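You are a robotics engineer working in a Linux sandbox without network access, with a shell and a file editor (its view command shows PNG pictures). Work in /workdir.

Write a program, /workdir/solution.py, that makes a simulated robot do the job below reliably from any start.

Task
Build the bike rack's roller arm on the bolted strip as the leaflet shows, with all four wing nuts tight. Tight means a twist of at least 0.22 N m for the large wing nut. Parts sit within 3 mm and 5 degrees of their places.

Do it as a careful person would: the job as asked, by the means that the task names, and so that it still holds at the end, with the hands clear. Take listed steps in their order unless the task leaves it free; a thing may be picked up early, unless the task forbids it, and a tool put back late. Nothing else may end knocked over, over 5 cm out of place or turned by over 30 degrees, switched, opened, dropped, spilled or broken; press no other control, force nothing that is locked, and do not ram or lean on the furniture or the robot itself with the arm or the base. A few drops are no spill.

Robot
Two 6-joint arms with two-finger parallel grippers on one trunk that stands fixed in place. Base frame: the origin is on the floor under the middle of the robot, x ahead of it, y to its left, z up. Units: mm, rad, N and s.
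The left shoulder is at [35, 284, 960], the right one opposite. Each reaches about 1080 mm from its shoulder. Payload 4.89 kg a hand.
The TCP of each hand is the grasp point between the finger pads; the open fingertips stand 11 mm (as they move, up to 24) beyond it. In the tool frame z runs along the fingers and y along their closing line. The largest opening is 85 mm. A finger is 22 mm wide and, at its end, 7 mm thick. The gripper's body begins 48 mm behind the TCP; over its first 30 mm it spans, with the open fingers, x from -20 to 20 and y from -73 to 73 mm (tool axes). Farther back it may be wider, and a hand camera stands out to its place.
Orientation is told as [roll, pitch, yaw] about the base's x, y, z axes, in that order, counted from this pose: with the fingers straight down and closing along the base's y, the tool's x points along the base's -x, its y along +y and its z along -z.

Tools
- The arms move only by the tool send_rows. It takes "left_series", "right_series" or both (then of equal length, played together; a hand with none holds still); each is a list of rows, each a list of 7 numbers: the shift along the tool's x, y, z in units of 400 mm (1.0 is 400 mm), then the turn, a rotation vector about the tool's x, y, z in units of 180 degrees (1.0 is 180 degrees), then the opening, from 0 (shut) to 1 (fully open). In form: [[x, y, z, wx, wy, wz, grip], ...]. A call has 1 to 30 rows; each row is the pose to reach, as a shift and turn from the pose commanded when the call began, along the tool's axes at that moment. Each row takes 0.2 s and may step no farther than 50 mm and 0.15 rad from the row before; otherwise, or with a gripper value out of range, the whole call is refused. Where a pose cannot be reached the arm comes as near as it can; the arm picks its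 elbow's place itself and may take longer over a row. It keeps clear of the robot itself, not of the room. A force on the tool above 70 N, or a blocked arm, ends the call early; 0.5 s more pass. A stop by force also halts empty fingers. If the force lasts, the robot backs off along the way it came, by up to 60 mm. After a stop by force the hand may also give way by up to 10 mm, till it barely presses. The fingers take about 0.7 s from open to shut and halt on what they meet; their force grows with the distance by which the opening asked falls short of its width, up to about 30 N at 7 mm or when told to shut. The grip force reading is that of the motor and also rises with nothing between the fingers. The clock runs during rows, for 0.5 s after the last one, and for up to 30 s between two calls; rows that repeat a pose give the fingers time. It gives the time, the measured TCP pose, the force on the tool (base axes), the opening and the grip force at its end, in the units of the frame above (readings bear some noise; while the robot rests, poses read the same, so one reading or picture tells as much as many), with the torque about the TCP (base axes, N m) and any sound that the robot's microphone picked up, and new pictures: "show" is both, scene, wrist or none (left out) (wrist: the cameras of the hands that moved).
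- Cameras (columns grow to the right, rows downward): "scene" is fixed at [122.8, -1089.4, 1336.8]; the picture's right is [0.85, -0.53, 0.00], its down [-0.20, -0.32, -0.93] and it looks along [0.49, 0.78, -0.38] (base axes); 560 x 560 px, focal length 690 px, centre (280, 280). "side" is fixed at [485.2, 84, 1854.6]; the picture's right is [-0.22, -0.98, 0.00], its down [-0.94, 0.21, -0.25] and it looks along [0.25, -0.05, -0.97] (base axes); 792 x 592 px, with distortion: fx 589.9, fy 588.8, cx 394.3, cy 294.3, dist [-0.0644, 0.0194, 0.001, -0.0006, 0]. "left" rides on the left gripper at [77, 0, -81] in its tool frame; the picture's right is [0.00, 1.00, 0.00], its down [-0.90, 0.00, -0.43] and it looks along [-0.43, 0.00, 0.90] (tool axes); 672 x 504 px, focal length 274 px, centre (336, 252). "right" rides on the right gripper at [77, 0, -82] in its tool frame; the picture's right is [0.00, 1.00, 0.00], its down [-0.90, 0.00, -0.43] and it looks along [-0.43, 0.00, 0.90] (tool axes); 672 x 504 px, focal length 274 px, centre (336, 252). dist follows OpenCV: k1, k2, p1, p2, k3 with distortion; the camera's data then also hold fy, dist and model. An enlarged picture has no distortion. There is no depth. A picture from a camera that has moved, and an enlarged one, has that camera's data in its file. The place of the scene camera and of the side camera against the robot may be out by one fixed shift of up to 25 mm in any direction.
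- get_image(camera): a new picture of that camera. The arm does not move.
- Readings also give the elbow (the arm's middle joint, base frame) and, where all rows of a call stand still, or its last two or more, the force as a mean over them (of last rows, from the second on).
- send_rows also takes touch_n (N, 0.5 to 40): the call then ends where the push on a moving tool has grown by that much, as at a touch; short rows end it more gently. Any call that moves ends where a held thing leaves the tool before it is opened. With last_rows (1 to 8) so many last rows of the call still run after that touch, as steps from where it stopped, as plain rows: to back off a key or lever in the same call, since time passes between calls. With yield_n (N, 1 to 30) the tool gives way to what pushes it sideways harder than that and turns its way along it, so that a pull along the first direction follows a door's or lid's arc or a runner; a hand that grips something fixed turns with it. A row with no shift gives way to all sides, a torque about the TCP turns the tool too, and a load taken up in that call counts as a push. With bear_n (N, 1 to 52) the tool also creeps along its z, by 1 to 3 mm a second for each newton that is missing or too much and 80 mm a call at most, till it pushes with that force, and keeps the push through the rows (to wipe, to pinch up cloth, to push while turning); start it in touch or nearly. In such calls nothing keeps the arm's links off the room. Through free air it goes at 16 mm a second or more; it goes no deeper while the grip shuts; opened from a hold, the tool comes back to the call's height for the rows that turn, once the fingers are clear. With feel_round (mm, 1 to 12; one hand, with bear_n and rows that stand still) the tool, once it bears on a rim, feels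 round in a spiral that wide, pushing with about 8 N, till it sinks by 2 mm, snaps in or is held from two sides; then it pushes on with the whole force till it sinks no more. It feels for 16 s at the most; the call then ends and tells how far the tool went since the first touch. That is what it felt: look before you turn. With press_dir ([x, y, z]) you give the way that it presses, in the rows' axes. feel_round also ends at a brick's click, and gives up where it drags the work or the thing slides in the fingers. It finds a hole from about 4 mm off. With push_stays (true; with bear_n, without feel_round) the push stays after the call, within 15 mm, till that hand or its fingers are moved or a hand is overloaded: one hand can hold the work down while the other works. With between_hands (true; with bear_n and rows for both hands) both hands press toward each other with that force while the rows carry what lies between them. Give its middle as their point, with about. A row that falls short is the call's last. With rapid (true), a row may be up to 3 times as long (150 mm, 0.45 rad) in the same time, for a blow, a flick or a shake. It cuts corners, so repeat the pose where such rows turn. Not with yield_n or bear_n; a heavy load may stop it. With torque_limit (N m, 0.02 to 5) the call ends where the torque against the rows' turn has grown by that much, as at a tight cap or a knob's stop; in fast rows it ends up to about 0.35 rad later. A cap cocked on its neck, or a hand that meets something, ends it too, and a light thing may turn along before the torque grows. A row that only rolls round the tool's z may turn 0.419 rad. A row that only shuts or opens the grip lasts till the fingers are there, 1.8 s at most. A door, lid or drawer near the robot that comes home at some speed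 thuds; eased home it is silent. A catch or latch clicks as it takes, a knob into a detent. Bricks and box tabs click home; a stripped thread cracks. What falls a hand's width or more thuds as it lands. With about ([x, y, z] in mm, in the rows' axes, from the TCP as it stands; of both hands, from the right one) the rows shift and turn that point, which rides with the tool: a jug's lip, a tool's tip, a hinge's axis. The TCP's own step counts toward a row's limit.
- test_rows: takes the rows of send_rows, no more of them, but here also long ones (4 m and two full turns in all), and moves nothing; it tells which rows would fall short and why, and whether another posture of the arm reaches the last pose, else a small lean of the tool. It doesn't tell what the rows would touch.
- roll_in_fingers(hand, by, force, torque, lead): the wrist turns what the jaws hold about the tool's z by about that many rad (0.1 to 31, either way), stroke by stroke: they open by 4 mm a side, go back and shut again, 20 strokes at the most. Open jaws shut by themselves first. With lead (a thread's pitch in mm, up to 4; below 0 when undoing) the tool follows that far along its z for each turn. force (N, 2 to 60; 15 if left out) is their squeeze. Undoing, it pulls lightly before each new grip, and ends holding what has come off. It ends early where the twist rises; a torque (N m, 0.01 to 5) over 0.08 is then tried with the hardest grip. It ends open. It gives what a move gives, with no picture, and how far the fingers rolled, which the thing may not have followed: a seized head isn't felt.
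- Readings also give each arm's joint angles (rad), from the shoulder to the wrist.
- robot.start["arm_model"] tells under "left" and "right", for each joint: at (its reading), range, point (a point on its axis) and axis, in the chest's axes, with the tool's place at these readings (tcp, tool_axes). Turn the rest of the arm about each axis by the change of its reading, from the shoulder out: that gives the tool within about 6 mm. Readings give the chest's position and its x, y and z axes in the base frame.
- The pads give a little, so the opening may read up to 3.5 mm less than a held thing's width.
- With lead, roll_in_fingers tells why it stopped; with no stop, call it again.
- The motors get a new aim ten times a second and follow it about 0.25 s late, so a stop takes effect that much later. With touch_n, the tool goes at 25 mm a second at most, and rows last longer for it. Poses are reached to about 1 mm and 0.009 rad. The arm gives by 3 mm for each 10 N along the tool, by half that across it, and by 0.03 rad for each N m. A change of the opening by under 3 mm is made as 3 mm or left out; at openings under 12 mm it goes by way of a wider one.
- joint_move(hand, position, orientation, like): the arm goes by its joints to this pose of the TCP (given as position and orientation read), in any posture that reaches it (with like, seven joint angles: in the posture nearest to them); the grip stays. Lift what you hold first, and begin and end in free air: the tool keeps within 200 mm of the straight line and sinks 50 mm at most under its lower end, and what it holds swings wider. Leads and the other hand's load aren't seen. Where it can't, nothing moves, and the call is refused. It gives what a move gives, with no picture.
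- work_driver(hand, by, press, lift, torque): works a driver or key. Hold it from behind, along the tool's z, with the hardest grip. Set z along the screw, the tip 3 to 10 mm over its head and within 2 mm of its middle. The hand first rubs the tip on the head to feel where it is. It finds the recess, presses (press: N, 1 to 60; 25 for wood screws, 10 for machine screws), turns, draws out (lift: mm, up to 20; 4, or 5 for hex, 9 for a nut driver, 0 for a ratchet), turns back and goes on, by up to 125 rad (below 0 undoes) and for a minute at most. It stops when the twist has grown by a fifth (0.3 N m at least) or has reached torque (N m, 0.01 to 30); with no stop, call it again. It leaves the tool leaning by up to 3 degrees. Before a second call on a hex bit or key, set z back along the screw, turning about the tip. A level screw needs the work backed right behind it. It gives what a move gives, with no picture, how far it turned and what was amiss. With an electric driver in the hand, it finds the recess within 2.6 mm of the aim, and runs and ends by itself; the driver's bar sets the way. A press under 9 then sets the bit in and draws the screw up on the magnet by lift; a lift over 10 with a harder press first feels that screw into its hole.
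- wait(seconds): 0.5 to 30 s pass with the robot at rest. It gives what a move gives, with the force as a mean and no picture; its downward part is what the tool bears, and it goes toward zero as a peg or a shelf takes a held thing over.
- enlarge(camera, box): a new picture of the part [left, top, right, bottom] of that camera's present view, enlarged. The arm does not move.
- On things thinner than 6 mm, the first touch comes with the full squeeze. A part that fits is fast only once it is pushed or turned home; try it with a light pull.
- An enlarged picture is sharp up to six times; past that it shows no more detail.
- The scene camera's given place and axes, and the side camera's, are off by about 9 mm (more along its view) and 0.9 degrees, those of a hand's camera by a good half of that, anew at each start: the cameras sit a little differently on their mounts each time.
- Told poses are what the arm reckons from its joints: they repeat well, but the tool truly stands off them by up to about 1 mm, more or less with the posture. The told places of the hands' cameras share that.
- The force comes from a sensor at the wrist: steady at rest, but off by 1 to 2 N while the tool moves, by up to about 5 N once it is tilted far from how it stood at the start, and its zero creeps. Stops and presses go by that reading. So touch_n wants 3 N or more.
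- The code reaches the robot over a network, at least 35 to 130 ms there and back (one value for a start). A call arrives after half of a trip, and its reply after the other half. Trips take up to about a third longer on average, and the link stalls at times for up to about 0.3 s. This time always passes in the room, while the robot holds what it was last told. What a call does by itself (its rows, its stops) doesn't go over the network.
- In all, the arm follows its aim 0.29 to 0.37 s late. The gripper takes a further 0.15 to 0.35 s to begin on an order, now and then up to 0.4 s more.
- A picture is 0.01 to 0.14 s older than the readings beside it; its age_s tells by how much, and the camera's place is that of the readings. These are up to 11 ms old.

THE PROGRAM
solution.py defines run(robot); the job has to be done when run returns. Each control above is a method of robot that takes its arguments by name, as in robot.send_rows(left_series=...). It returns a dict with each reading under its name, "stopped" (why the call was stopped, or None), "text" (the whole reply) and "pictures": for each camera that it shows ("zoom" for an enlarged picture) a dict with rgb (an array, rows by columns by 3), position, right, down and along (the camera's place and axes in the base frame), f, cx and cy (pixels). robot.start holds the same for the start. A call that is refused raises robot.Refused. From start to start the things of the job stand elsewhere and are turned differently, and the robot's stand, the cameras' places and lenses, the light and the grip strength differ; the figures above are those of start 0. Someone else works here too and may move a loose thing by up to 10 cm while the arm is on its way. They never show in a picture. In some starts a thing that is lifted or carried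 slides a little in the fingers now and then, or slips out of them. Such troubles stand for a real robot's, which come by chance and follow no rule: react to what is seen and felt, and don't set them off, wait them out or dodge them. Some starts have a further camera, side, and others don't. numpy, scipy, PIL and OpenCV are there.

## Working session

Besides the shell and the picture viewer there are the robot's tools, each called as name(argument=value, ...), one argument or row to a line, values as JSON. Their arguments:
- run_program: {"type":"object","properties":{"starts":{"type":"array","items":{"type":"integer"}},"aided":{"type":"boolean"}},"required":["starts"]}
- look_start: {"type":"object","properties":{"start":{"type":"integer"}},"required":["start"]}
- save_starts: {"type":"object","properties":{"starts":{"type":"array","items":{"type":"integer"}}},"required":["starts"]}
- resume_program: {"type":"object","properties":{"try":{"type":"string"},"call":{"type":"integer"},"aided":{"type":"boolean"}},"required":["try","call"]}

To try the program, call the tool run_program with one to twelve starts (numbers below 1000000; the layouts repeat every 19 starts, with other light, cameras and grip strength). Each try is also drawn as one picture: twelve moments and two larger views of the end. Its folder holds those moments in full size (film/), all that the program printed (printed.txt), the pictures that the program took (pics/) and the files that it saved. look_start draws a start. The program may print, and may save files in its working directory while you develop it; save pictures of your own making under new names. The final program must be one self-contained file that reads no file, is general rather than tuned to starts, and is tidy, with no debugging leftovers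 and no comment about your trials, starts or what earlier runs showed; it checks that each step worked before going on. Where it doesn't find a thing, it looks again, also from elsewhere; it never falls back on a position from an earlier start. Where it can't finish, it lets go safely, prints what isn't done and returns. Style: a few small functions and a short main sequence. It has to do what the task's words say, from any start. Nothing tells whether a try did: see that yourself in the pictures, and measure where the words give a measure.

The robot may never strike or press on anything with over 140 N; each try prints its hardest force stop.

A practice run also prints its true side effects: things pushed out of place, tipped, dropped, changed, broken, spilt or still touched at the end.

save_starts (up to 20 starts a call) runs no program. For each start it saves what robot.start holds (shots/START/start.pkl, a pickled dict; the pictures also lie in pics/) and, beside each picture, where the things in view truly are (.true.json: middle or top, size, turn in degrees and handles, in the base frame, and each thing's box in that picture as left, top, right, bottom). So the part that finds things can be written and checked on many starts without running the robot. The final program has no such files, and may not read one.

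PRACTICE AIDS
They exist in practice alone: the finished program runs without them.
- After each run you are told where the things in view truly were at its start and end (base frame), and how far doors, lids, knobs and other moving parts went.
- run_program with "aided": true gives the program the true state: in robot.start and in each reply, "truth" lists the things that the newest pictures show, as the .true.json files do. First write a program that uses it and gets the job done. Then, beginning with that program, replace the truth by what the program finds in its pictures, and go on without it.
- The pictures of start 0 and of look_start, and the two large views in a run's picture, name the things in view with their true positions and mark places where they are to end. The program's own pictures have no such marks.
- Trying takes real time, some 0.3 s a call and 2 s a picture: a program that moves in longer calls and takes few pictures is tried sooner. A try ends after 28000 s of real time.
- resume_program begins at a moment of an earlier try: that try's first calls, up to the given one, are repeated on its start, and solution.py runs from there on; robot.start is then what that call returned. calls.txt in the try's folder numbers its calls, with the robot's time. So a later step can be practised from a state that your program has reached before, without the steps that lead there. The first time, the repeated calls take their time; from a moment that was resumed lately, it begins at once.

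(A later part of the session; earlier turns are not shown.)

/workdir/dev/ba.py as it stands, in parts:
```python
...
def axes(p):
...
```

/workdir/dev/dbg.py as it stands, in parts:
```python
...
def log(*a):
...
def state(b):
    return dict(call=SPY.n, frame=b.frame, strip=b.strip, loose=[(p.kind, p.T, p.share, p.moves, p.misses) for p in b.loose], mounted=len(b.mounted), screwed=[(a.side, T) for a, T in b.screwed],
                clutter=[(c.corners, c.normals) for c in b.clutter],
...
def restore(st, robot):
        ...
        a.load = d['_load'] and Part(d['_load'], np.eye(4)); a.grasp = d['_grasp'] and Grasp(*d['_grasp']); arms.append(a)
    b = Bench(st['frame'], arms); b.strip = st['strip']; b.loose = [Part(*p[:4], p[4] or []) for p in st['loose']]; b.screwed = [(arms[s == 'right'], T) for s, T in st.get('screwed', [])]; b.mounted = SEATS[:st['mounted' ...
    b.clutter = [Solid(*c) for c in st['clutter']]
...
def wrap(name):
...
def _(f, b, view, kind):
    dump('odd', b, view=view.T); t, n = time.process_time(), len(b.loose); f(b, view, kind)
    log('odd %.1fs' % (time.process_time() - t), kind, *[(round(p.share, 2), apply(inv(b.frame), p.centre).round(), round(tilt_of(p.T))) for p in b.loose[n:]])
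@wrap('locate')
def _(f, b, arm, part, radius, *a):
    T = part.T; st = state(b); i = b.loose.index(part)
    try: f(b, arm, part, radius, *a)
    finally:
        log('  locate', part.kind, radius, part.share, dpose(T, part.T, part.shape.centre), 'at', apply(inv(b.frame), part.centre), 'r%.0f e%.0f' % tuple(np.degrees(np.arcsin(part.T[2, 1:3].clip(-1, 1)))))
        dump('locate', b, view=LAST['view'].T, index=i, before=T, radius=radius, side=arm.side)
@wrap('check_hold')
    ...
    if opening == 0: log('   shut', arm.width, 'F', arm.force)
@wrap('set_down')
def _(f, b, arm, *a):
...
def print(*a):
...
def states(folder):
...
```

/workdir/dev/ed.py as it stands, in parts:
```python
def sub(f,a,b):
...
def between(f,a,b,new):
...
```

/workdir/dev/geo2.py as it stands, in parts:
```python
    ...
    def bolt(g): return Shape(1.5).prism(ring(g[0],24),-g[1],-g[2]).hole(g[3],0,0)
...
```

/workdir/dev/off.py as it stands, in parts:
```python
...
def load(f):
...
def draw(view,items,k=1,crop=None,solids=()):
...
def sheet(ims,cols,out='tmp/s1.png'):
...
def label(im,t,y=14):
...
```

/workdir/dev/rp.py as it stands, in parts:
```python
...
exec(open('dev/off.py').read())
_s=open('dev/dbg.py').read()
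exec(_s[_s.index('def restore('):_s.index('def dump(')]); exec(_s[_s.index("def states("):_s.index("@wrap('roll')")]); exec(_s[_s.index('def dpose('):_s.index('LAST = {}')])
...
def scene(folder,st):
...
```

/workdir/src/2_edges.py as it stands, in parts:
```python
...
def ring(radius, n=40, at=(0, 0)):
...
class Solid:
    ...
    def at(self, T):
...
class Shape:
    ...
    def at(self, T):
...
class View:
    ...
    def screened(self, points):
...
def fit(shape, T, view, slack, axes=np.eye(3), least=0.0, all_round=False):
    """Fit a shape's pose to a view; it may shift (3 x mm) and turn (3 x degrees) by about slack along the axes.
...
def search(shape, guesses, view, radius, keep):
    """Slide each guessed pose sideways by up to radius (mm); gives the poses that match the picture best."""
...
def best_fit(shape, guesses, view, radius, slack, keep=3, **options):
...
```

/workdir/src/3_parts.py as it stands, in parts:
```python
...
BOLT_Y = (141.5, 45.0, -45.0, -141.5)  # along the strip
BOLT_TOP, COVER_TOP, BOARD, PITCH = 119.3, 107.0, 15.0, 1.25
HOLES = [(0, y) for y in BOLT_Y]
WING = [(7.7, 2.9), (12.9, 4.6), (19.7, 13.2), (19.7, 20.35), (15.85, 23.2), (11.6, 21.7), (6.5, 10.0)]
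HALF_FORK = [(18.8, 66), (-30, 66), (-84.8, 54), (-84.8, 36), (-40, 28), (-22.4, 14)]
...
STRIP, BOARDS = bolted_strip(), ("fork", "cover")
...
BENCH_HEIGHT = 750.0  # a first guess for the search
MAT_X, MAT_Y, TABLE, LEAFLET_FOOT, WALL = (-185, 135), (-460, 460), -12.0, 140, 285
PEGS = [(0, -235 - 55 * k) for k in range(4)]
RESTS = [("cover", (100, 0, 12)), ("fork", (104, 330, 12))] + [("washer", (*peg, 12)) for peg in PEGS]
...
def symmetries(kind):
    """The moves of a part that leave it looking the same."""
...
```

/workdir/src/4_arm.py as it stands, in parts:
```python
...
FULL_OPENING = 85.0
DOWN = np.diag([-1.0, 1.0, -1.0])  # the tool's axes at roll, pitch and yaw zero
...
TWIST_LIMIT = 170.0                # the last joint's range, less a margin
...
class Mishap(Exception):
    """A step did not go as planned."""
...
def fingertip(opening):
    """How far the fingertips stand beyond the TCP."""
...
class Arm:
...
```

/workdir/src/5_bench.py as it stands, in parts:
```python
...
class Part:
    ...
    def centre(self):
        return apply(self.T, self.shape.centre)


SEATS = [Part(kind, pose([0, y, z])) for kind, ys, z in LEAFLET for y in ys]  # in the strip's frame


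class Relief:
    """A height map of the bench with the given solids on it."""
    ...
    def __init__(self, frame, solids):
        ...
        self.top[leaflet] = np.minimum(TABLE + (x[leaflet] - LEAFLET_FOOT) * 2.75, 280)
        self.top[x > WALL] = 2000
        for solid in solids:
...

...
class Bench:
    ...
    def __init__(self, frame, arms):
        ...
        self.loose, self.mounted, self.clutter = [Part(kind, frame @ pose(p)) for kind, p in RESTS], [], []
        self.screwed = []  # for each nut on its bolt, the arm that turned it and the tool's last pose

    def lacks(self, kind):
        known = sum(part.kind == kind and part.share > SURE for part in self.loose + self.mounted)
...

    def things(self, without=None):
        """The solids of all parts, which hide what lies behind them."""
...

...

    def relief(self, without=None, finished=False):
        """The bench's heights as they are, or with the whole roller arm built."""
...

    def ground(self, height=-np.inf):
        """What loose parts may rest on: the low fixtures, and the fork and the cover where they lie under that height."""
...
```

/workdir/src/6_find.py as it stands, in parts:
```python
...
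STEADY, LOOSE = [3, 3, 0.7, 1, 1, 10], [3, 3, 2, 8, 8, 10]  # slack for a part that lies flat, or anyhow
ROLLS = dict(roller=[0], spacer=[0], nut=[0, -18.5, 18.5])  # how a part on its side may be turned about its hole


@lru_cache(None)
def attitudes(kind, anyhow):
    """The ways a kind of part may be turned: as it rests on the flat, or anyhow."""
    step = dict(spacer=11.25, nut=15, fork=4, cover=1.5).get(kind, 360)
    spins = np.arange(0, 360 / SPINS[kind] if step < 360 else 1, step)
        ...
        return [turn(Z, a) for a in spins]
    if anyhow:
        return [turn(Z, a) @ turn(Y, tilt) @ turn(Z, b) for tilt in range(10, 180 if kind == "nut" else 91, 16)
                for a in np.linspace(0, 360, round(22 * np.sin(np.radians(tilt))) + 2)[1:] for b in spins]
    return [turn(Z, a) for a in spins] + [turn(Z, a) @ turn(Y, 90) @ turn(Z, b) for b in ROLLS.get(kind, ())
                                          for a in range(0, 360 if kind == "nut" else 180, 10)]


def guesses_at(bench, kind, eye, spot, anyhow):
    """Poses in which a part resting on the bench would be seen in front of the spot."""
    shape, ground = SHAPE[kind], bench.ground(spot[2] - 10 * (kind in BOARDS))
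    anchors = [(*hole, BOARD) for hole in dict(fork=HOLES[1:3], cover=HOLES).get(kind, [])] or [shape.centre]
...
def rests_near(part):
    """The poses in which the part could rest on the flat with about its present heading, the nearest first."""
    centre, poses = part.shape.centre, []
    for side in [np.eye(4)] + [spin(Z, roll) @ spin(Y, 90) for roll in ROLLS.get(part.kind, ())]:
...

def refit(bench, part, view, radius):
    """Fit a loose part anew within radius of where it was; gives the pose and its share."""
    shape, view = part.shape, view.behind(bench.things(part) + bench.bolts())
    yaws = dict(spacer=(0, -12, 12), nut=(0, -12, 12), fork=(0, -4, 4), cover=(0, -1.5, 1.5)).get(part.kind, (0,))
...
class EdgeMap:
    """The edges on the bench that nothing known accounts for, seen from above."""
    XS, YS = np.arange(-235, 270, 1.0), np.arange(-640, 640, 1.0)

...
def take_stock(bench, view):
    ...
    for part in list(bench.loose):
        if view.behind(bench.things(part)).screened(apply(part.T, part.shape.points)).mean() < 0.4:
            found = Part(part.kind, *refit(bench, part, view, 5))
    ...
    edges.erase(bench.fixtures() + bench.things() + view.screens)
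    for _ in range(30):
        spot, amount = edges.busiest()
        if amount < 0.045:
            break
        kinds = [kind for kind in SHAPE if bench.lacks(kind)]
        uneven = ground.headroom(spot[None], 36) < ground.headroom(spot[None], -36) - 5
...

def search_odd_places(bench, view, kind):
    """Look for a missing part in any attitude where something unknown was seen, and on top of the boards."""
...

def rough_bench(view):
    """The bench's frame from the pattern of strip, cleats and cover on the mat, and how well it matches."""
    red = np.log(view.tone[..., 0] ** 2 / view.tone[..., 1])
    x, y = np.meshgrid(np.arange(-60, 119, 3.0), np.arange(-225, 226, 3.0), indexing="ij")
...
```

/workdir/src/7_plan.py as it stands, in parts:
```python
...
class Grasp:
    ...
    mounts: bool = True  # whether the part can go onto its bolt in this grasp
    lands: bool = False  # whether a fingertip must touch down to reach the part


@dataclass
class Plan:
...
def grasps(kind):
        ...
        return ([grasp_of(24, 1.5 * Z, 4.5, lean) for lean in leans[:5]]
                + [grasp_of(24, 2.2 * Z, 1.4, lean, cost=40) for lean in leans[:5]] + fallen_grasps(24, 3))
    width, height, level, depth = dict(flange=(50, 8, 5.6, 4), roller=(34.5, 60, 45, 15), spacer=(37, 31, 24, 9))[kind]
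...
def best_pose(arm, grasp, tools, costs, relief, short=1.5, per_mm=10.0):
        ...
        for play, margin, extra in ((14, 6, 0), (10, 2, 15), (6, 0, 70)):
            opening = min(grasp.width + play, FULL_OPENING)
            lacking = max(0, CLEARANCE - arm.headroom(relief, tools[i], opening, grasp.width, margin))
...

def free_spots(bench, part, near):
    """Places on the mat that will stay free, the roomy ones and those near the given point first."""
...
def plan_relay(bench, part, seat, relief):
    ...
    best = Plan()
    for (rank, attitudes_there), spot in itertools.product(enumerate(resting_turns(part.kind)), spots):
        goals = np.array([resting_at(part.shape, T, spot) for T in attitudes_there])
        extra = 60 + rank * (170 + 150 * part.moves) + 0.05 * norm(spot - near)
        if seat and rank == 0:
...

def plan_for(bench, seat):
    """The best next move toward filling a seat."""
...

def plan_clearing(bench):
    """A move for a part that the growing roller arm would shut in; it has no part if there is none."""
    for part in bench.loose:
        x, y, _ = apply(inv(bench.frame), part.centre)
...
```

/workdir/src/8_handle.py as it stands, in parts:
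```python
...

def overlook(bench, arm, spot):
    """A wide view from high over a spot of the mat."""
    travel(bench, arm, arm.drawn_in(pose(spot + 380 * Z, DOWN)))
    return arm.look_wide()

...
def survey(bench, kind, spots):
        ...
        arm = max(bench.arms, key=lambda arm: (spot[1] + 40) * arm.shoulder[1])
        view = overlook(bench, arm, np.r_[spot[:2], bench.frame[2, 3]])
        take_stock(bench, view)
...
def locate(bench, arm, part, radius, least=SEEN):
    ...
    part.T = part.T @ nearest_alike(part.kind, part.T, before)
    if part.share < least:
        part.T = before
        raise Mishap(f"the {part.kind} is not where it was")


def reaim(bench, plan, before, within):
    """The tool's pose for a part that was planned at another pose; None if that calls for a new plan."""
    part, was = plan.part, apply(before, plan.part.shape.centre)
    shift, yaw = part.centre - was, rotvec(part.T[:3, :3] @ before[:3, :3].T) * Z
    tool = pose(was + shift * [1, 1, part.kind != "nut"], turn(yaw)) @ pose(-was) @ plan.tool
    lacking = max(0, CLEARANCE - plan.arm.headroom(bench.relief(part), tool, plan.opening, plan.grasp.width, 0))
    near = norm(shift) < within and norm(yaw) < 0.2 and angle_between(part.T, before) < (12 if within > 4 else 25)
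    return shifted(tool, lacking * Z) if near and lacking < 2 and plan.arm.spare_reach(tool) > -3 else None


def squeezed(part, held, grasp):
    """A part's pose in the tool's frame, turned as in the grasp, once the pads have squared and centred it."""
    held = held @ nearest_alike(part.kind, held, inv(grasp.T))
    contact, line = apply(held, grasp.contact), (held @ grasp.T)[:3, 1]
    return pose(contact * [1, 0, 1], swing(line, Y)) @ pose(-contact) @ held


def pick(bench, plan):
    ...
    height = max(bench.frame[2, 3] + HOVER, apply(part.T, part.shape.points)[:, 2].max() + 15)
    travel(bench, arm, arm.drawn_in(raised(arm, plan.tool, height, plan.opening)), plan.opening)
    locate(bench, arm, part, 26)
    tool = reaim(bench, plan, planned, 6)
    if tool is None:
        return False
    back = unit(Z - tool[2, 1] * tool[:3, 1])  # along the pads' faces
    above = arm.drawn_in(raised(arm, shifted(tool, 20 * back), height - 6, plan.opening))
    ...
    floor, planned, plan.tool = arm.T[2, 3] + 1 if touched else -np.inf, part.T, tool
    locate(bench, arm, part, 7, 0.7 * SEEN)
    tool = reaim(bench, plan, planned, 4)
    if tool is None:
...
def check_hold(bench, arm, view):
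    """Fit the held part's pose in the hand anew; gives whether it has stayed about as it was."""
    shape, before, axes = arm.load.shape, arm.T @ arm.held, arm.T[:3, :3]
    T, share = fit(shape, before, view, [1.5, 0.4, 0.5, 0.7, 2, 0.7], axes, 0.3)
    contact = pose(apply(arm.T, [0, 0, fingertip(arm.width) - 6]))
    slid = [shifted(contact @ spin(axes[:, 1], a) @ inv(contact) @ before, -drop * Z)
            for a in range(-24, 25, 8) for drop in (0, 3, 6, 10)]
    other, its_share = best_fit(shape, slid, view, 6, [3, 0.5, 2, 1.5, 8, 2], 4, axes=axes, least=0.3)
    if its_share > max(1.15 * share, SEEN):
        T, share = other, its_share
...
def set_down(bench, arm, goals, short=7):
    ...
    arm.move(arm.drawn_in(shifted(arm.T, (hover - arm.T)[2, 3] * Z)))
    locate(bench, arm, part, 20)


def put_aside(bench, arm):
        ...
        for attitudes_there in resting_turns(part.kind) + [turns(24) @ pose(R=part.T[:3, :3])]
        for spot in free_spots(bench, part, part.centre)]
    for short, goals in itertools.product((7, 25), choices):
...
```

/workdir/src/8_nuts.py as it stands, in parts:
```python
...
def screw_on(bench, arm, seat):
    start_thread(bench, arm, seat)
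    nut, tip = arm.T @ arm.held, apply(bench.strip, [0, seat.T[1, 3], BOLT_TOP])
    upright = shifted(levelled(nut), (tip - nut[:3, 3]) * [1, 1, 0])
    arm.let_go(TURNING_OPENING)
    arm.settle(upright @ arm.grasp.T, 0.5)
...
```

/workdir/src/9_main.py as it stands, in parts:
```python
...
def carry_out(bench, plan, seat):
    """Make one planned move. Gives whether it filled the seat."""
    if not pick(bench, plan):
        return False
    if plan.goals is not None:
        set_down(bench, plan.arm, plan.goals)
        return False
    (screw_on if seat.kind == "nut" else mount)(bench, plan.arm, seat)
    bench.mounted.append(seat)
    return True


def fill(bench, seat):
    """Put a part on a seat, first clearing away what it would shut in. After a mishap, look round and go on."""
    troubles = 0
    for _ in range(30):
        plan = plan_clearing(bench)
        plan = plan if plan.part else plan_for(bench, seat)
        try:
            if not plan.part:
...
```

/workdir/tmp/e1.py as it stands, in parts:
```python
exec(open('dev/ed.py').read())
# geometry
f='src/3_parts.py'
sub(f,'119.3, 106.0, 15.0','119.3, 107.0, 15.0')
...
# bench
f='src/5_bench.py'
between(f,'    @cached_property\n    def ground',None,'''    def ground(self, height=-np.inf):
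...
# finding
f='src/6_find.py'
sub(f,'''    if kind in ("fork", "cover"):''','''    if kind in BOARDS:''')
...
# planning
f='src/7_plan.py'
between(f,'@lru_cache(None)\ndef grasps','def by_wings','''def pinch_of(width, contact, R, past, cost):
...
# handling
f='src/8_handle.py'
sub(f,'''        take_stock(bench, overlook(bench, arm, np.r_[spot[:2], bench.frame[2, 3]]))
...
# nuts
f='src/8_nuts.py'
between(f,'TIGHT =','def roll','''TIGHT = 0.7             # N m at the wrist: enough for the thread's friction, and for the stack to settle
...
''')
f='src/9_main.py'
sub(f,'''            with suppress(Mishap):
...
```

View /workdir/runs/021_start5146/film.png

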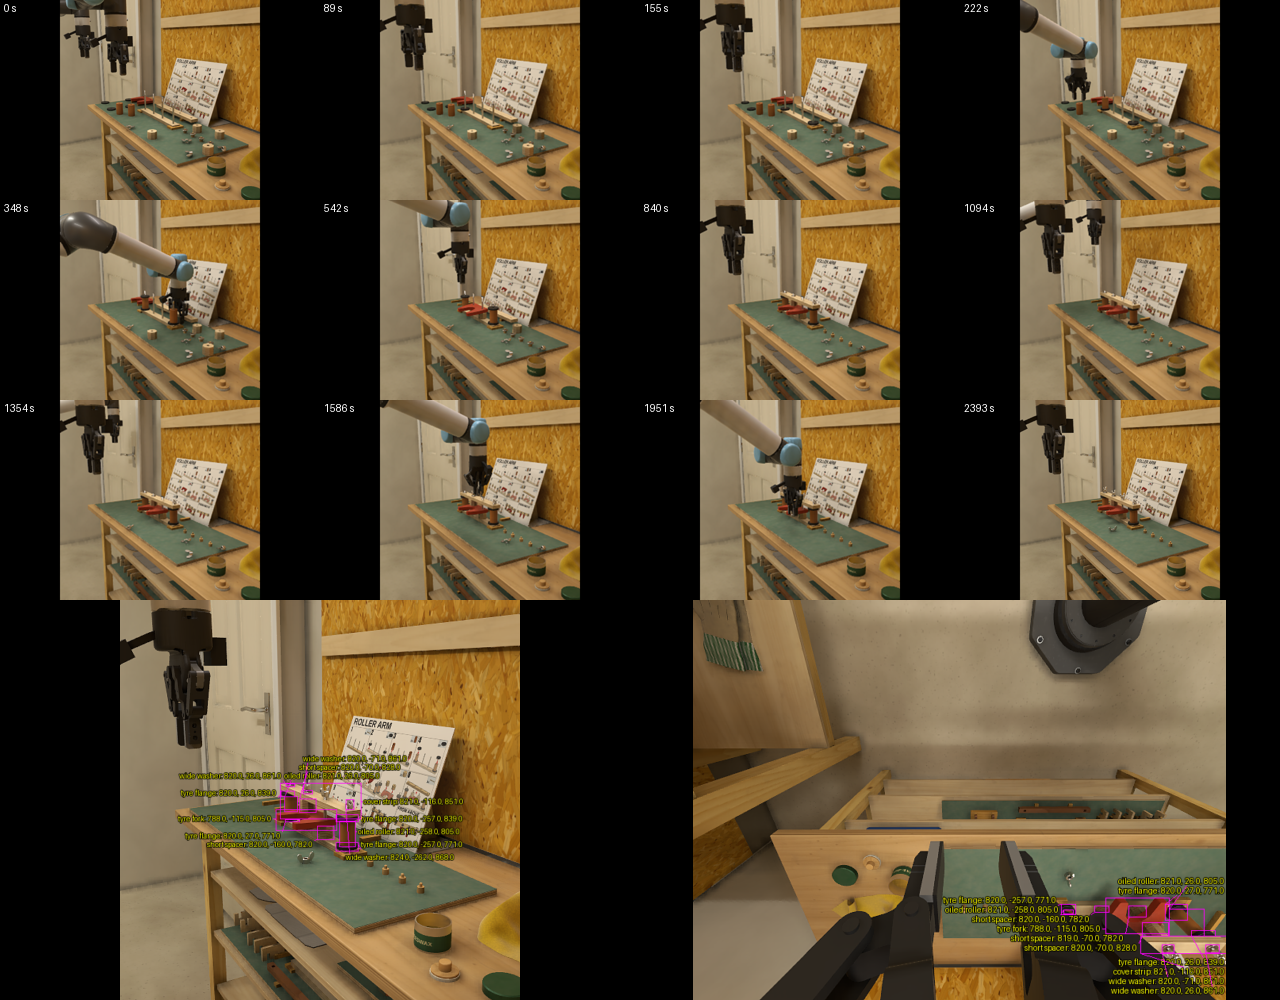

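```bash
cd /workdir; cp -r src src_021
cat > tmp/e.py <<'E'
exec(open('dev/ed.py').read())
# --- bench
sub('src/3_parts.py','''MAT_X, MAT_Y, TABLE, LEAFLET_FOOT, WALL = (-185, 135), (-460, 460), -12.0, 140, 285
''','''MAT_X, MAT_Y, TABLE, LEAFLET_FOOT, WALL = (-185, 135), (-460, 460), -12.0, 140, 260
DOOR = (150, 540)  # beyond this corner the door's handle stands out
''')
sub('src/5_bench.py','self.top[x > WALL] = 2000','self.top[(x > WALL) | ((x > DOOR[0]) & (y > DOOR[1]))] = 2000')
sub('src/5_bench.py','''        self.screwed = []  # for each nut on its bolt, the arm that turned it and the tool's last pose
''','''        self.screwed = []   # for each nut on its bolt, the arm that turned it and the tool's last pose
        self.phantoms = []  # places where a close look showed no part after all
''')
between('src/5_bench.py','    def relief(self','    def ground(','''    def relief(self, without=None, finished=False, under=np.inf):
        """The bench's heights as they are, or with the whole roller arm built, or only of what reaches under a height."""
        to_come = [solid for seat in SEATS * finished for solid in seat.shape.at(self.strip @ seat.T)]
        solids = self.fixtures() + self.things(without) + self.clutter + to_come
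        return Relief(self.frame, [solid for solid in solids if solid.corners[:, 2].min() < under])

''')
sub('src/5_bench.py','''    def things(self''','''    def note(self, part):
        """Enter a part in the list, in place of whatever was thought to lie there."""
        self.loose = [old for old in self.loose if old.kind != part.kind or norm(old.centre - part.centre) > 14] + [part]
        self.clutter = [thing for thing in self.clutter if norm((thing.centre - part.centre)[:2]) > 35]

    def things(self''')
sub('src/5_bench.py','''        return apply(self.T, self.shape.centre)

''','''        return apply(self.T, self.shape.centre)

    @property
    def points(self):
        return apply(self.T, self.shape.points)

''')
# --- finding
sub('src/6_find.py','''ROLLS = dict(roller=[0], spacer=[0], nut=[0, -18.5, 18.5])  # how a part on its side may be turned about its hole
''','''# The directions in a part that may point up when it lies on its side.
SIDES = dict(roller=[X], spacer=[X], nut=[X, turn(Z, 18.5) @ X, turn(Z, -18.5) @ X, turn(Y, 27.5) @ X])
''')
between('src/6_find.py','    if anyhow:\n        return [turn','\n\ndef guesses_at','''    if anyhow:
        return [turn(Z, a) @ turn(Y, tilt) @ turn(Z, b) for tilt in range(10, dict(nut=180, washer=60).get(kind, 91), 16)
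                for a in np.linspace(0, 360, round(22 * np.sin(np.radians(tilt))) + 2)[1:] for b in spins]
    return [turn(Z, a) for a in spins] + [turn(Z, a) @ swing(up, Z) for up in SIDES.get(kind, ())
                                          for a in range(0, 360 if kind == "nut" else 180, 10)]
''')
between('src/6_find.py','    centre, poses = part.shape.centre, []','\n\ndef refit','''    poses = []
    for up in [Z, *SIDES.get(part.kind, ())]:
        ups = (part.T @ symmetries(part.kind))[:, :3, :3] @ up
        poses.append(pose(part.centre, swing(ups[ups[:, 2].argmax()], Z)) @ pose(-part.centre) @ part.T)
    return sorted(poses, key=partial(angle_between, part.T))
''')
sub('src/6_find.py','np.arange(-640, 640, 1.0)','np.arange(-640, 500, 1.0)')
between('src/6_find.py','def search_odd_places','\n\ndef rough_bench','''def fallen_on_bolts(bench, view, kind):
    """Parts of a kind fitted to the places where they would rest if they had fallen onto a bolt."""
    for seat in SEATS[len(bench.mounted):]:
        if seat.kind == kind:
            T = shifted(bench.strip @ seat.T, (BOLT_TOP - NUT_ENTRY - seat.T[2, 3]) * (kind == "nut") * Z)
            guesses = [T @ spin(Z, a) for a in range(0, 180 if kind == "nut" else 45 if kind == "spacer" else 1, 15)]
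            yield Part(kind, *best_fit(seat.shape, guesses, view, 3, [1, 1, 0.7, 1, 1, 8], least=0.6, all_round=True))


def search_odd_places(bench, view, kind):
    """Look for a missing part on the boards, on and at the bolts, and anyhow where something unknown was seen."""
    ground, clear = bench.ground(np.inf), view.behind(bench.things())
    tops = apply(bench.frame, [(x, y, 0) for x in range(-75, 126, 25) for y in range(-400, 401, 25)])
    spots = [(spot, False) for spot in tops[ground.headroom(tops[:, None]) < 1 - BOARD]]
    spots += [(spot, True) for spot in apply(bench.strip, [(0, y, 0) for y in BOLT_Y])]
    spots = [(spot - ground.headroom(spot[None]) * Z, anyhow) for spot, anyhow in spots]
    spots += [(thing.corners[:12].mean(0), True) for thing in bench.clutter]
    found = [identify(bench, clear, spot, [kind], anyhow) for spot, anyhow in spots
             if not clear.screened(spot[None] + 4 * Z)[0]] + list(fallen_on_bolts(bench, clear, kind))
    known = bench.phantoms + [part.centre for part in bench.loose if part.share > SURE]
    known += [apply(bench.strip, seat.centre) for seat in bench.mounted if seat.kind == kind]
    found = [part for part in filter(None, found) if all(norm(part.centre - place) > 7 for place in known)]
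    part = max(found, key=lambda part: part.share, default=None)
    if part and part.share > SURE - 0.03:
        bench.note(part)
''')
sub('src/3_parts.py','''HOLES = [(0, y) for y in BOLT_Y]
''','''NUT_ENTRY = 2.7  # how far a nut goes over the tip of its bolt with the first stroke
HOLES = [(0, y) for y in BOLT_Y]
''')
for f in ('src/6_find.py','src/8_handle.py'):
    s=open(f).read().replace('apply(part.T, part.shape.points)','part.points'); open(f,'w').write(s)
# --- planning
sub('src/7_plan.py','''    lands: bool = False  # whether a fingertip must touch down to reach the part
''','''    lands: bool = False  # whether a fingertip must touch down to reach the part
    play: float = 14.0   # by how much the fingers open wider than the part, where there is room
''')
sub('src/7_plan.py','grasp_of(24, 2.2 * Z, 1.4, lean, cost=40) for lean in leans[:5]] + fallen_grasps(24, 3))','''grasp_of(24, 2.2 * Z, 1.4, lean, cost=40, lands=True, play=7) for lean in leans[:5]]
                + fallen_grasps(24, 3))''')
sub('src/7_plan.py','opening = min(grasp.width + play, FULL_OPENING)','opening = min(grasp.width + min(play, grasp.play), FULL_OPENING)')
between('src/7_plan.py','def free_spots','\n\n@lru_cache(None)\ndef resting_turns','''def free_spots(bench, part, near, apart=60, most=8):
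    """Places on the mat that will stay free, each with its cost; the roomy ones and those near a point come first."""
    relief = bench.relief(part, finished=True)
    spots = apply(bench.frame, [(x, y, 0) for x in range(MAT_X[0] + 35, MAT_X[1] - 30, 22)
                                for y in range(MAT_Y[0] + 60, MAT_Y[1] - 55, 25)])
    room = sum(relief.headroom(spots[:, None] + height * Z, margin) > -0.5
               for margin, height in ((32, 0), (44, 0), (58, 0), (90, 40)))
    costs, chosen = 0.1 * norm(spots - near, axis=1) + 14 * (4 - room), []
    for i in np.argsort(costs):
        if relief.headroom(spots[i, None], 32) > -0.5 and all(norm(spots[i] - other) > apart for other, _ in chosen):
            chosen.append((spots[i], costs[i]))
    return chosen[:most]
''')
sub('src/7_plan.py','''    for (rank, attitudes_there), spot in itertools''','''    for (rank, attitudes_there), (spot, extra) in itertools''')
sub('src/7_plan.py','extra = 60 + rank * (170 + 150 * part.moves) + 0.05 * norm(spot - near)','extra += 50 + rank * (170 + 150 * part.moves)')
between('src/7_plan.py','def plan_for','\n\ndef plan_clearing','''def plan_shove(bench, part):
    """The best way to push a part out into the open with shut fingers; its goal is the tool's last pose."""
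    relief, low = bench.relief(part), bench.relief(part, under=part.points[:, 2].max() + 2)
    leans = [np.eye(4)] + [spin([*axis, 0], lean) for lean in (20, 38) for axis in ring(1, 8)]
    tools = np.array([lean @ S @ pose(R=DOWN) @ pose(-fingertip(0) * Z) for lean in leans for S in turns(12)])
    tips = apply(tools, hand_points(0, 0))
    best = Plan()
    for spot, extra in free_spots(bench, part, part.centre, 20, 60):
        way = unit((spot - part.centre) * [1, 1, 0])
        steps = np.linspace(0, (spot - part.centre) @ way, 9)[:, None] * way
        if extra > best.cost or steps[-1] @ way < 25 or low.headroom(np.vstack(part.points + steps[2:, None])) < -1.5:
            continue
        behind = part.centre + (((part.points - part.centre) @ way).min() - 17) * way
        starts = shifted(tools, np.c_[np.tile(behind[:2], (len(tools), 1)), part.points[:, 2].min() + 1.2 - tips[..., 2].min(1)])
        for arm in bench.arms:
            costs = extra + np.maximum(strain(arm, starts, 20), strain(arm, shifted(starts, steps[-1]), 20))
            for i in itertools.takewhile(lambda i: costs[i] < best.cost, np.argsort(costs)):
                if all(arm.headroom(relief, shifted(starts[i], step), 0, 0, 2) > 0 for step in steps):
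                    best = Plan(costs[i], part, arm, None, starts[i], 0, shifted(starts[i], steps[-1] + 17 * way))
    return best


def plan_among(bench, parts, seat):
    """The best next move with one of these parts toward filling a seat."""
    best = Plan()
    for planner, good_enough in ((plan_direct, 90), (plan_relay, BLOCKED)):
        for part in parts:
            plan = planner(bench, part, seat, bench.relief(part))
            plan.cost += 20 * len(part.misses) + 20 * part.moves + 600 * max(0, SURE - part.share)
            best = cheapest([best, plan])
        if best.cost < good_enough:
            return best
    return cheapest(plan_shove(bench, part) for part in parts if part.kind not in BOARDS and part.share > SURE)


def plan_for(bench, seat):
    """The best next move toward filling a seat. A part that lies on the roller arm, or in its way, comes first."""
    parts = [part for part in bench.loose if part.kind == seat.kind]
    strays = [part for part in parts if len(part.misses) < 4 and part.share > SURE
              and bench.relief(part, True).headroom(part.points * [1, 1, 0] + bench.frame[2, 3] * Z) < -40]
    plan = plan_among(bench, strays, seat)
    return plan if plan.part else plan_among(bench, parts, seat)
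''')
sub('src/8_handle.py','for spot in free_spots(bench, part, part.centre)]','for spot, _ in free_spots(bench, part, part.centre)]')
# --- handling
sub('src/8_handle.py','''    travel(bench, arm, arm.drawn_in(pose(spot + 380 * Z, DOWN)))
''','''    x, y, _ = apply(inv(bench.frame), spot)
    above = apply(bench.frame, [min(x, MAT_X[1]), min(y, MAT_Y[1]), 380])
    travel(bench, arm, arm.drawn_in(pose(above, DOWN)))
''')
sub('src/8_handle.py','overlook(bench, arm, np.r_[spot[:2], bench.frame[2, 3]])','overlook(bench, arm, spot)')
sub('src/8_handle.py','''    if part.share < least:
        part.T = before
        raise Mishap(f"the {part.kind} is not where it was")
''','''    if part.share < least:
        part.T = before
        bench.phantoms.append(part.centre)
        raise Mishap(f"the {part.kind} is not where it was")
    if part.share > SURE:
        bench.note(part)


def in_sight(bench, arm, part, T):
    """Whether other parts would leave the camera a view of this one from a pose of the tool."""
    return arm.lens.behind(bench.things(part), T @ arm.eye).screened(part.points).mean() < 0.3


def lookout(bench, arm, part, hover):
    """The hover pose, or else one nearby from which the part can be seen."""
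    relief = bench.relief()
    others = (arm.drawn_in(raised(arm, pose(part.centre) @ spin(Z, a) @ pose(R=DOWN), part.centre[2] + height, 60))
              for height in (HOVER, CRUISE) for a in (0, 45, -45, 90, -90, 135, -135, 180))
    others = (T for T in others if abs(arm.twist(T)) < TWIST_LIMIT and room_at(arm, relief, T) > 6)
    return next((T for T in itertools.chain([hover], others) if in_sight(bench, arm, part, T)), hover)
''')
sub('src/8_handle.py','''    travel(bench, arm, arm.drawn_in(raised(arm, plan.tool, height, plan.opening)), plan.opening)
    locate(bench, arm, part, 26)
    tool = reaim(bench, plan, planned, 6)
    if tool is None:
        return False
''','''    hover = arm.drawn_in(raised(arm, plan.tool, height, plan.opening))
    outlook = lookout(bench, arm, part, hover)
    travel(bench, arm, outlook, plan.opening)
    locate(bench, arm, part, 26)
    tool = reaim(bench, plan, planned, 6)
    if tool is None:
        return False
    if outlook is not hover:
        travel(bench, arm, hover)
''')
sub('src/8_handle.py','''    locate(bench, arm, part, 7, 0.7 * SEEN)
''','''    if in_sight(bench, arm, part, arm.T):
        locate(bench, arm, part, 7, 0.7 * SEEN)
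''')
sub('src/8_handle.py','''    locate(bench, arm, part, 20)

''','''    if in_sight(bench, arm, part, arm.T):
        locate(bench, arm, part, 20)


def shove(bench, plan):
    """Push a part out into the open with shut fingers, and see where it has got to."""
    arm, part = plan.arm, plan.part
    travel(bench, arm, arm.drawn_in(raised(arm, plan.tool, part.points[:, 2].max() + HOVER, 0)), plan.opening)
    arm.feel((shifted(plan.tool, 6 * Z), 5), (shifted(plan.tool, -3 * Z), 1), touch=4)
    rise = (arm.T - plan.tool)[2, 3]
    if rise < 3:
        arm.feel((shifted(plan.goals, (rise + 0.6) * Z), 5), touch=7)
    survey(bench, part.kind, [arm.T[:3, 3]])

''')
between('src/8_handle.py','    slid = [shifted(','    if its_share > max(1.15','''    twist = 11 * (arm.load.kind == "nut" and arm.grasp.mounts)  # a nut that is held by its boss may turn about it
    slid = [shifted(contact @ spin(axes[:, 1], a) @ inv(contact) @ before @ spin(Z, b), -drop * Z)
            for a in range(-24, 25, 8) for b in {0, twist, -twist} for drop in (0, 3, 6, 10)]
    other, its_share = best_fit(shape, slid, view, 6, [3, 0.5, 2, 1.5, 8, 2 + twist], 5, axes=axes, least=0.3)
''')
sub('src/8_handle.py','''    shape, before, axes = arm.load.shape, arm.T @ arm.held, arm.T[:3, :3]
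    T, share = fit(shape, before, view, [1.5, 0.4, 0.5, 0.7, 2, 0.7], axes, 0.3)
''','''    shape, before, axes = arm.load.shape, arm.T @ arm.held, arm.T[:3, :3]
    twist = 11 * (arm.load.kind == "nut" and arm.grasp.mounts)  # a nut that is held by its boss may turn about it
    T, share = fit(shape, before, view, [1.5, 0.4, 0.5, 0.7, 2, 0.7 + twist / 2], axes, 0.3)
''')
sub('src/8_handle.py','''    twist = 11 * (arm.load.kind == "nut" and arm.grasp.mounts)  # a nut that is held by its boss may turn about it
    slid''','    slid')
sub('src/8_nuts.py','''    nut, tip = arm.T @ arm.held, apply(bench.strip, [0, seat.T[1, 3], BOLT_TOP])
    upright = shifted(levelled(nut), (tip - nut[:3, 3]) * [1, 1, 0])
''','''    upright = pose(apply(bench.strip, [0, seat.T[1, 3], BOLT_TOP - NUT_ENTRY]), levelled(arm.T @ arm.held)[:3, :3])
''')
sub('src/9_main.py','''    if not pick(bench, plan):
        return False
''','''    if plan.grasp is None:
        shove(bench, plan)
        return False
    if not pick(bench, plan):
        return False
''')
sub('src/9_main.py','''    (screw_on if seat.kind == "nut" else mount)(bench, plan.arm, seat)
    bench.mounted.append(seat)
    return True
''','''    (screw_on if seat.kind == "nut" else mount)(bench, plan.arm, seat)
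    return True


def fell_into_place(bench, seat):
    """Whether a part that slipped has come to rest on the seat; it then counts as loose no longer."""
    for part in bench.loose:
        if part.kind == seat.kind and norm(part.centre - apply(bench.strip, seat.centre)) < 2.5 and tilt_of(part.T) < 4:
            bench.loose.remove(part)
            return True
    return False
''')
sub('src/9_main.py','''    for _ in range(30):
        plan = plan_clearing(bench)
''','''    for _ in range(30):
        if fell_into_place(bench, seat):
            return
        plan = plan_clearing(bench)
''')
sub('src/9_main.py','''            fill(bench, seat)
''','''            fill(bench, seat)
            bench.mounted.append(seat)
''')
sub('dev/dbg.py',"b.mounted = SEATS[:st['mounted']]","b.mounted = SEATS[:st['mounted']]; b.phantoms = list(st.get('phantoms', []))")
sub('dev/dbg.py',"mounted=len(b.mounted),","mounted=len(b.mounted), phantoms=b.phantoms,")
sub('dev/dbg.py',"""    T = part.T; st = state(b); i = b.loose.index(part)
""","""    T = part.T
""")
sub('dev/dbg.py',"index=i,","index=b.loose.index(part),")
sub('dev/dbg.py',"""t, n = time.process_time(), len(b.loose); f(b, view, kind)""","""t, old = time.process_time(), list(b.loose); f(b, view, kind)""")
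sub('dev/dbg.py',"""(round(p.share, 2), apply(inv(b.frame), p.centre).round(), round(tilt_of(p.T))) for p in b.loose[n:]]""","""'%.2f %s t%.0f' % (p.share, apply(inv(b.frame), p.centre).round(), tilt_of(p.T)) for p in b.loose if p not in old]""")
sub('dev/dbg.py',"""@wrap('set_down')""","""@wrap('shove')
def _(f, b, plan):
    log('PRINT SHOVE', plan.part.kind, apply(inv(b.frame), plan.part.centre).round(), (plan.goals - plan.tool)[:2, 3].round(), plan.arm.side, 'tilt %.0f' % tilt_of(plan.tool)); f(b, plan)
@wrap('fell_into_place')
def _(f, b, seat):
    r = f(b, seat)
    if r: log('PRINT FELL INTO PLACE')
    return r
@wrap('set_down')""")
E
python3 tmp/e.py && grep -h "started" runs/021_start9[5-9]/log.txt | cut -c1-100 | head -8; grep -A1 -h "roll [0-9]* .*" runs/021_start95/log.txt | grep -B2 "started" | cut -c1-150 | head -8
```

```text
 322  730.9   started held [-0.6 -0.  27.4] tilt 0.72
 397  910.1   started held [-0.4 -0.  28.1] tilt 0.87
 469 1092.3   started held [-0.3 -0.  27.8] tilt 2.95
 541 1271.6   started held [-0.4  0.  27.7] tilt 0.77
 309  650.0   started held [-2.9  0.1 30.3] tilt 3.37
 429  878.6   started held [ 0.4 -0.1 28.4] tilt 2.67
 507 1062.1   started held [ 0.8 -0.1 27.4] tilt 1.51
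 611 1296.0   started held [-0.  -0.1 28.2] tilt 2.55
 322  730.9    roll 318 - tw -159.6 [  0.3  45.3 142.4] F [-1.1 -1.6  5.4] M 0.04 w 16.80
 322  730.9   started held [-0.6 -0.  27.4] tilt 0.72
--
--
 397  910.1    roll 324 - tw -159.6 [ -0.2 -45.1 143.3] F [-1.5  0.7  3.6] M 0.05 w 16.80
 397  910.1   started held [-0.4 -0.  28.1] tilt 0.87
--
--
```

```bash
cd /workdir; python3 - <<'E'
import re,glob
out=[]
for f in glob.glob('runs/021_start*/log.txt'):
    L=open(f).read().split('\n')
    for i,l in enumerate(L):
        if ' started ' in l and ' roll ' in L[i-1]:
            z=float(re.search(r'\[(.*?)\]',L[i-1]).group(1).split()[2]); h=float(re.search(r'\[(.*?)\]',l).group(1).split()[2])
            out.append((round(z-h,1),round(h,1)))
print(sorted(out))
E
cat > dev/h2.py <<'E'
# re-run check_hold on logged nut holds
exec(open('dev/rp.py').read())
for f in sys.argv[1:]:
    folder='runs/'+f
    for st in states(folder):
        if st['tag']=='hold':
            b,arm,v=scene(folder,st)
            if arm.load.kind!='nut' or arm.grasp.width!=16.5: continue
            old=arm.held; arm.held=st['before']; t=time.time(); r=check_hold(b,arm,v)
            print(f,st['call'],r,'old',(old-st['before'])[:3,3].round(1),'t%.1f'%tilt_of(old),'new',(arm.held-st['before'])[:3,3].round(1),'t%.1f'%tilt_of(arm.held),'yaw %.0f'%np.degrees(rotvec(arm.held[:3,:3]@st['before'][:3,:3].T))[2],'share %.2f'%fit(arm.load.shape,arm.T@arm.held,v,[.1]*6,least=.3)[1])
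E
OMP_NUM_THREADS=1 timeout 500 python3 dev/h2.py 021_start96 021_start97 021_start98 021_start5142
```

```text
[(109.9, 33.4), (111.6, 30.3), (113.1, 29.1), (113.6, 27.5), (113.6, 28.3), (113.7, 27.8), (113.9, 28.5), (114.0, 27.9), (114.1, 27.8), (114.2, 28.5), (114.4, 27.1), (114.5, 26.9), (114.5, 27.8), (114.7, 28.0), (114.7, 28.2), (114.7, 28.2), (114.7, 28.9), (114.8, 27.1), (114.8, 28.0), (114.8, 28.3), (114.8, 28.4), (114.9, 27.4), (114.9, 27.8), (114.9, 28.6), (114.9, 28.6), (115.0, 27.4), (115.0, 28.0), (115.0, 28.3), (115.0, 28.4), (115.0, 28.6), (115.1, 28.2), (115.1, 28.2), (115.2, 28.1), (115.2, 28.9), (115.3, 28.5), (115.5, 27.4), (115.5, 28.5), (115.5, 29.0), (115.6, 27.1), (115.6, 27.3), (115.6, 27.7), (115.8, 27.6), (115.8, 28.3), (116.1, 27.4), (116.3, 27.2)]
021_start96 301 False old [-3.   0.2  3.4] t3.0 new [-1.7 -0.   2.1] t2.0 yaw -12 share 0.69
021_start96 303 True old [ 0.1 -0.1 -0.1] t3.4 new [ 0.1 -0.1 -0.1] t3.4 yaw -0 share 0.62
021_start96 423 True old [ 0.1 -0.1  0.1] t2.7 new [ 0.1 -0.1  0.1] t2.7 yaw -0 share 0.76
021_start96 501 True old [ 0.4 -0.1 -0.1] t1.5 new [ 0.4 -0.1 -0.1] t1.5 yaw -0 share 0.77
021_start96 605 True old [ 0.1 -0.1 -0.1] t2.5 new [ 0.  -0.2  0. ] t2.5 yaw 0 share 0.77
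021_start97 367 True old [-4.9 -1.3  4.9] t1.7 new [-0.5  0.1 -0.1] t0.3 yaw 11 share 0.68
021_start97 369 False old [-0.1 -0.1  0. ] t2.8 new [ 2.9  1.3 -2.8] t1.3 yaw 10 share 0.71
021_start97 553 True old [-0.4  0.   0. ] t0.7 new [-0.3  0.  -0. ] t0.7 yaw 0 share 0.74
021_start97 629 True old [-0.   0.1 -0.1] t1.3 new [-0.   0.1 -0. ] t1.3 yaw 1 share 0.71
021_start97 713 True old [0.3 0.1 0.5] t1.0 new [0.3 0.1 0.5] t1.0 yaw -0 share 0.71
021_start98 331 True old [-0.2  0.   0. ] t0.5 new [-0.2  0.   0. ] t0.5 yaw -0 share 0.70
021_start98 405 True old [-0.4 -0.   0. ] t1.6 new [-0.4 -0.   0. ] t1.6 yaw 1 share 0.76
021_start98 475 True old [-0.1 -0.   0. ] t0.8 new [-0.1 -0.   0. ] t0.8 yaw -0 share 0.71
021_start98 547 True old [ 0.1 -0.  -0.1] t1.4 new [ 0.1 -0.  -0.1] t1.4 yaw -0 share 0.70
021_start5142 672 True old [-0.1  0.1 -0.4] t1.9 new [-0.1  0.  -0.4] t1.9 yaw -1 share 0.71
021_start5142 750 False old [-0.2  0.7  0.1] t0.9 new [-5.3 -0.   4.7] t9.2 yaw -8 share 0.65
021_start5142 915 True old [-0.3  0.1 -0. ] t1.4 new [-0.3  0.1 -0.1] t1.3 yaw 0 share 0.69
```

```bash
cd /workdir; cat > tmp/a.py <<'E'
exec(open('dev/rp.py').read())
ims=[]
for f,c in (('96',301),('97',367),('5142',750)):
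    folder='runs/021_start'+f; st=[s for s in states(folder) if s['tag']=='hold' and s['call']==c][0]
    b,arm,v=scene(folder,st); H=st['before']; arm.held=H; check_hold(b,arm,v); sh=arm.load.shape; axes=arm.T[:3,:3]
    ims.append(label(draw(v,[(sh,arm.T@arm.held)],crop=420),f+' broad'))
    R=[fit(sh,arm.T@H@spin(Z,a),v,[1.5,0.4,0.5,2,2,4],axes,0.3) for a in (-24,-16,-8,0,8,16,24)]
    for T,s in R: print(f,'%.2f'%s,(inv(arm.T)@T-H)[:3,3].round(1),np.degrees(rotvec((inv(arm.T)@T)[:3,:3]@H[:3,:3].T)).round(),'w',arm.width)
    T,s=max(R,key=lambda r:r[1]); ims.append(label(draw(v,[(sh,T)],crop=420),'yaw only %.2f'%s))
sheet(ims[0::2]+ims[1::2],3)
E
OMP_NUM_THREADS=1 timeout 500 python3 tmp/a.py
```

```text
96 0.37 [-0.5 -0.1  0.1] [-0.  1. 23.] w 16.8
96 0.34 [-0.6 -0.2 -0. ] [-0.  1. 17.] w 16.8
96 0.40 [-0.3 -0.2 -0.1] [ 1. -1.  8.] w 16.8
96 0.57 [-0.5 -0.5  0. ] [ 4. -0. -6.] w 16.8
96 0.70 [-0.5 -0.1  0.1] [  0.   0. -11.] w 16.8
96 0.70 [-0.5 -0.1  0.1] [ -0.   1. -12.] w 16.8
96 0.45 [-0.2 -0.4  0. ] [  3.   1. -26.] w 16.8
97 0.47 [-0.3  0.7  0.1] [-4.  2. 25.] w 16.8
97 0.69 [-0.5  0.1 -0. ] [-0. -0. 11.] w 16.8
97 0.67 [-0.6  0.1 -0. ] [-0. -0. 11.] w 16.8
97 0.60 [-0.9 -0.2  0. ] [-3. -1.  4.] w 16.8
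97 0.34 [-0.4  0.   0.1] [ 0.  1. -7.] w 16.8
97 0.32 [-0.2  0.   0.1] [  0.   2. -15.] w 16.8
97 0.37 [-0.5  0.   0.1] [ -0.   1. -25.] w 16.8
5142 0.35 [ 0.6 -0.1  0.2] [ 1.  1. 21.] w 16.8
5142 0.35 [-0.4 -0.5 -0.1] [ 1. -0. 16.] w 16.8
5142 0.40 [-0.3 -0.5 -0.1] [ 1. -0. 11.] w 16.8
5142 0.59 [-0.4 -0.6  0.1] [ 3.  1. -4.] w 16.8
5142 0.66 [ 0.4  0.1 -0.3] [-1.  1. -7.] w 16.8
5142 0.50 [ 0.6 -0.  -0.4] [ -3.   1. -15.] w 16.8
5142 0.37 [-0.1  0.7 -0.2] [ -0.  -0. -24.] w 16.8
```

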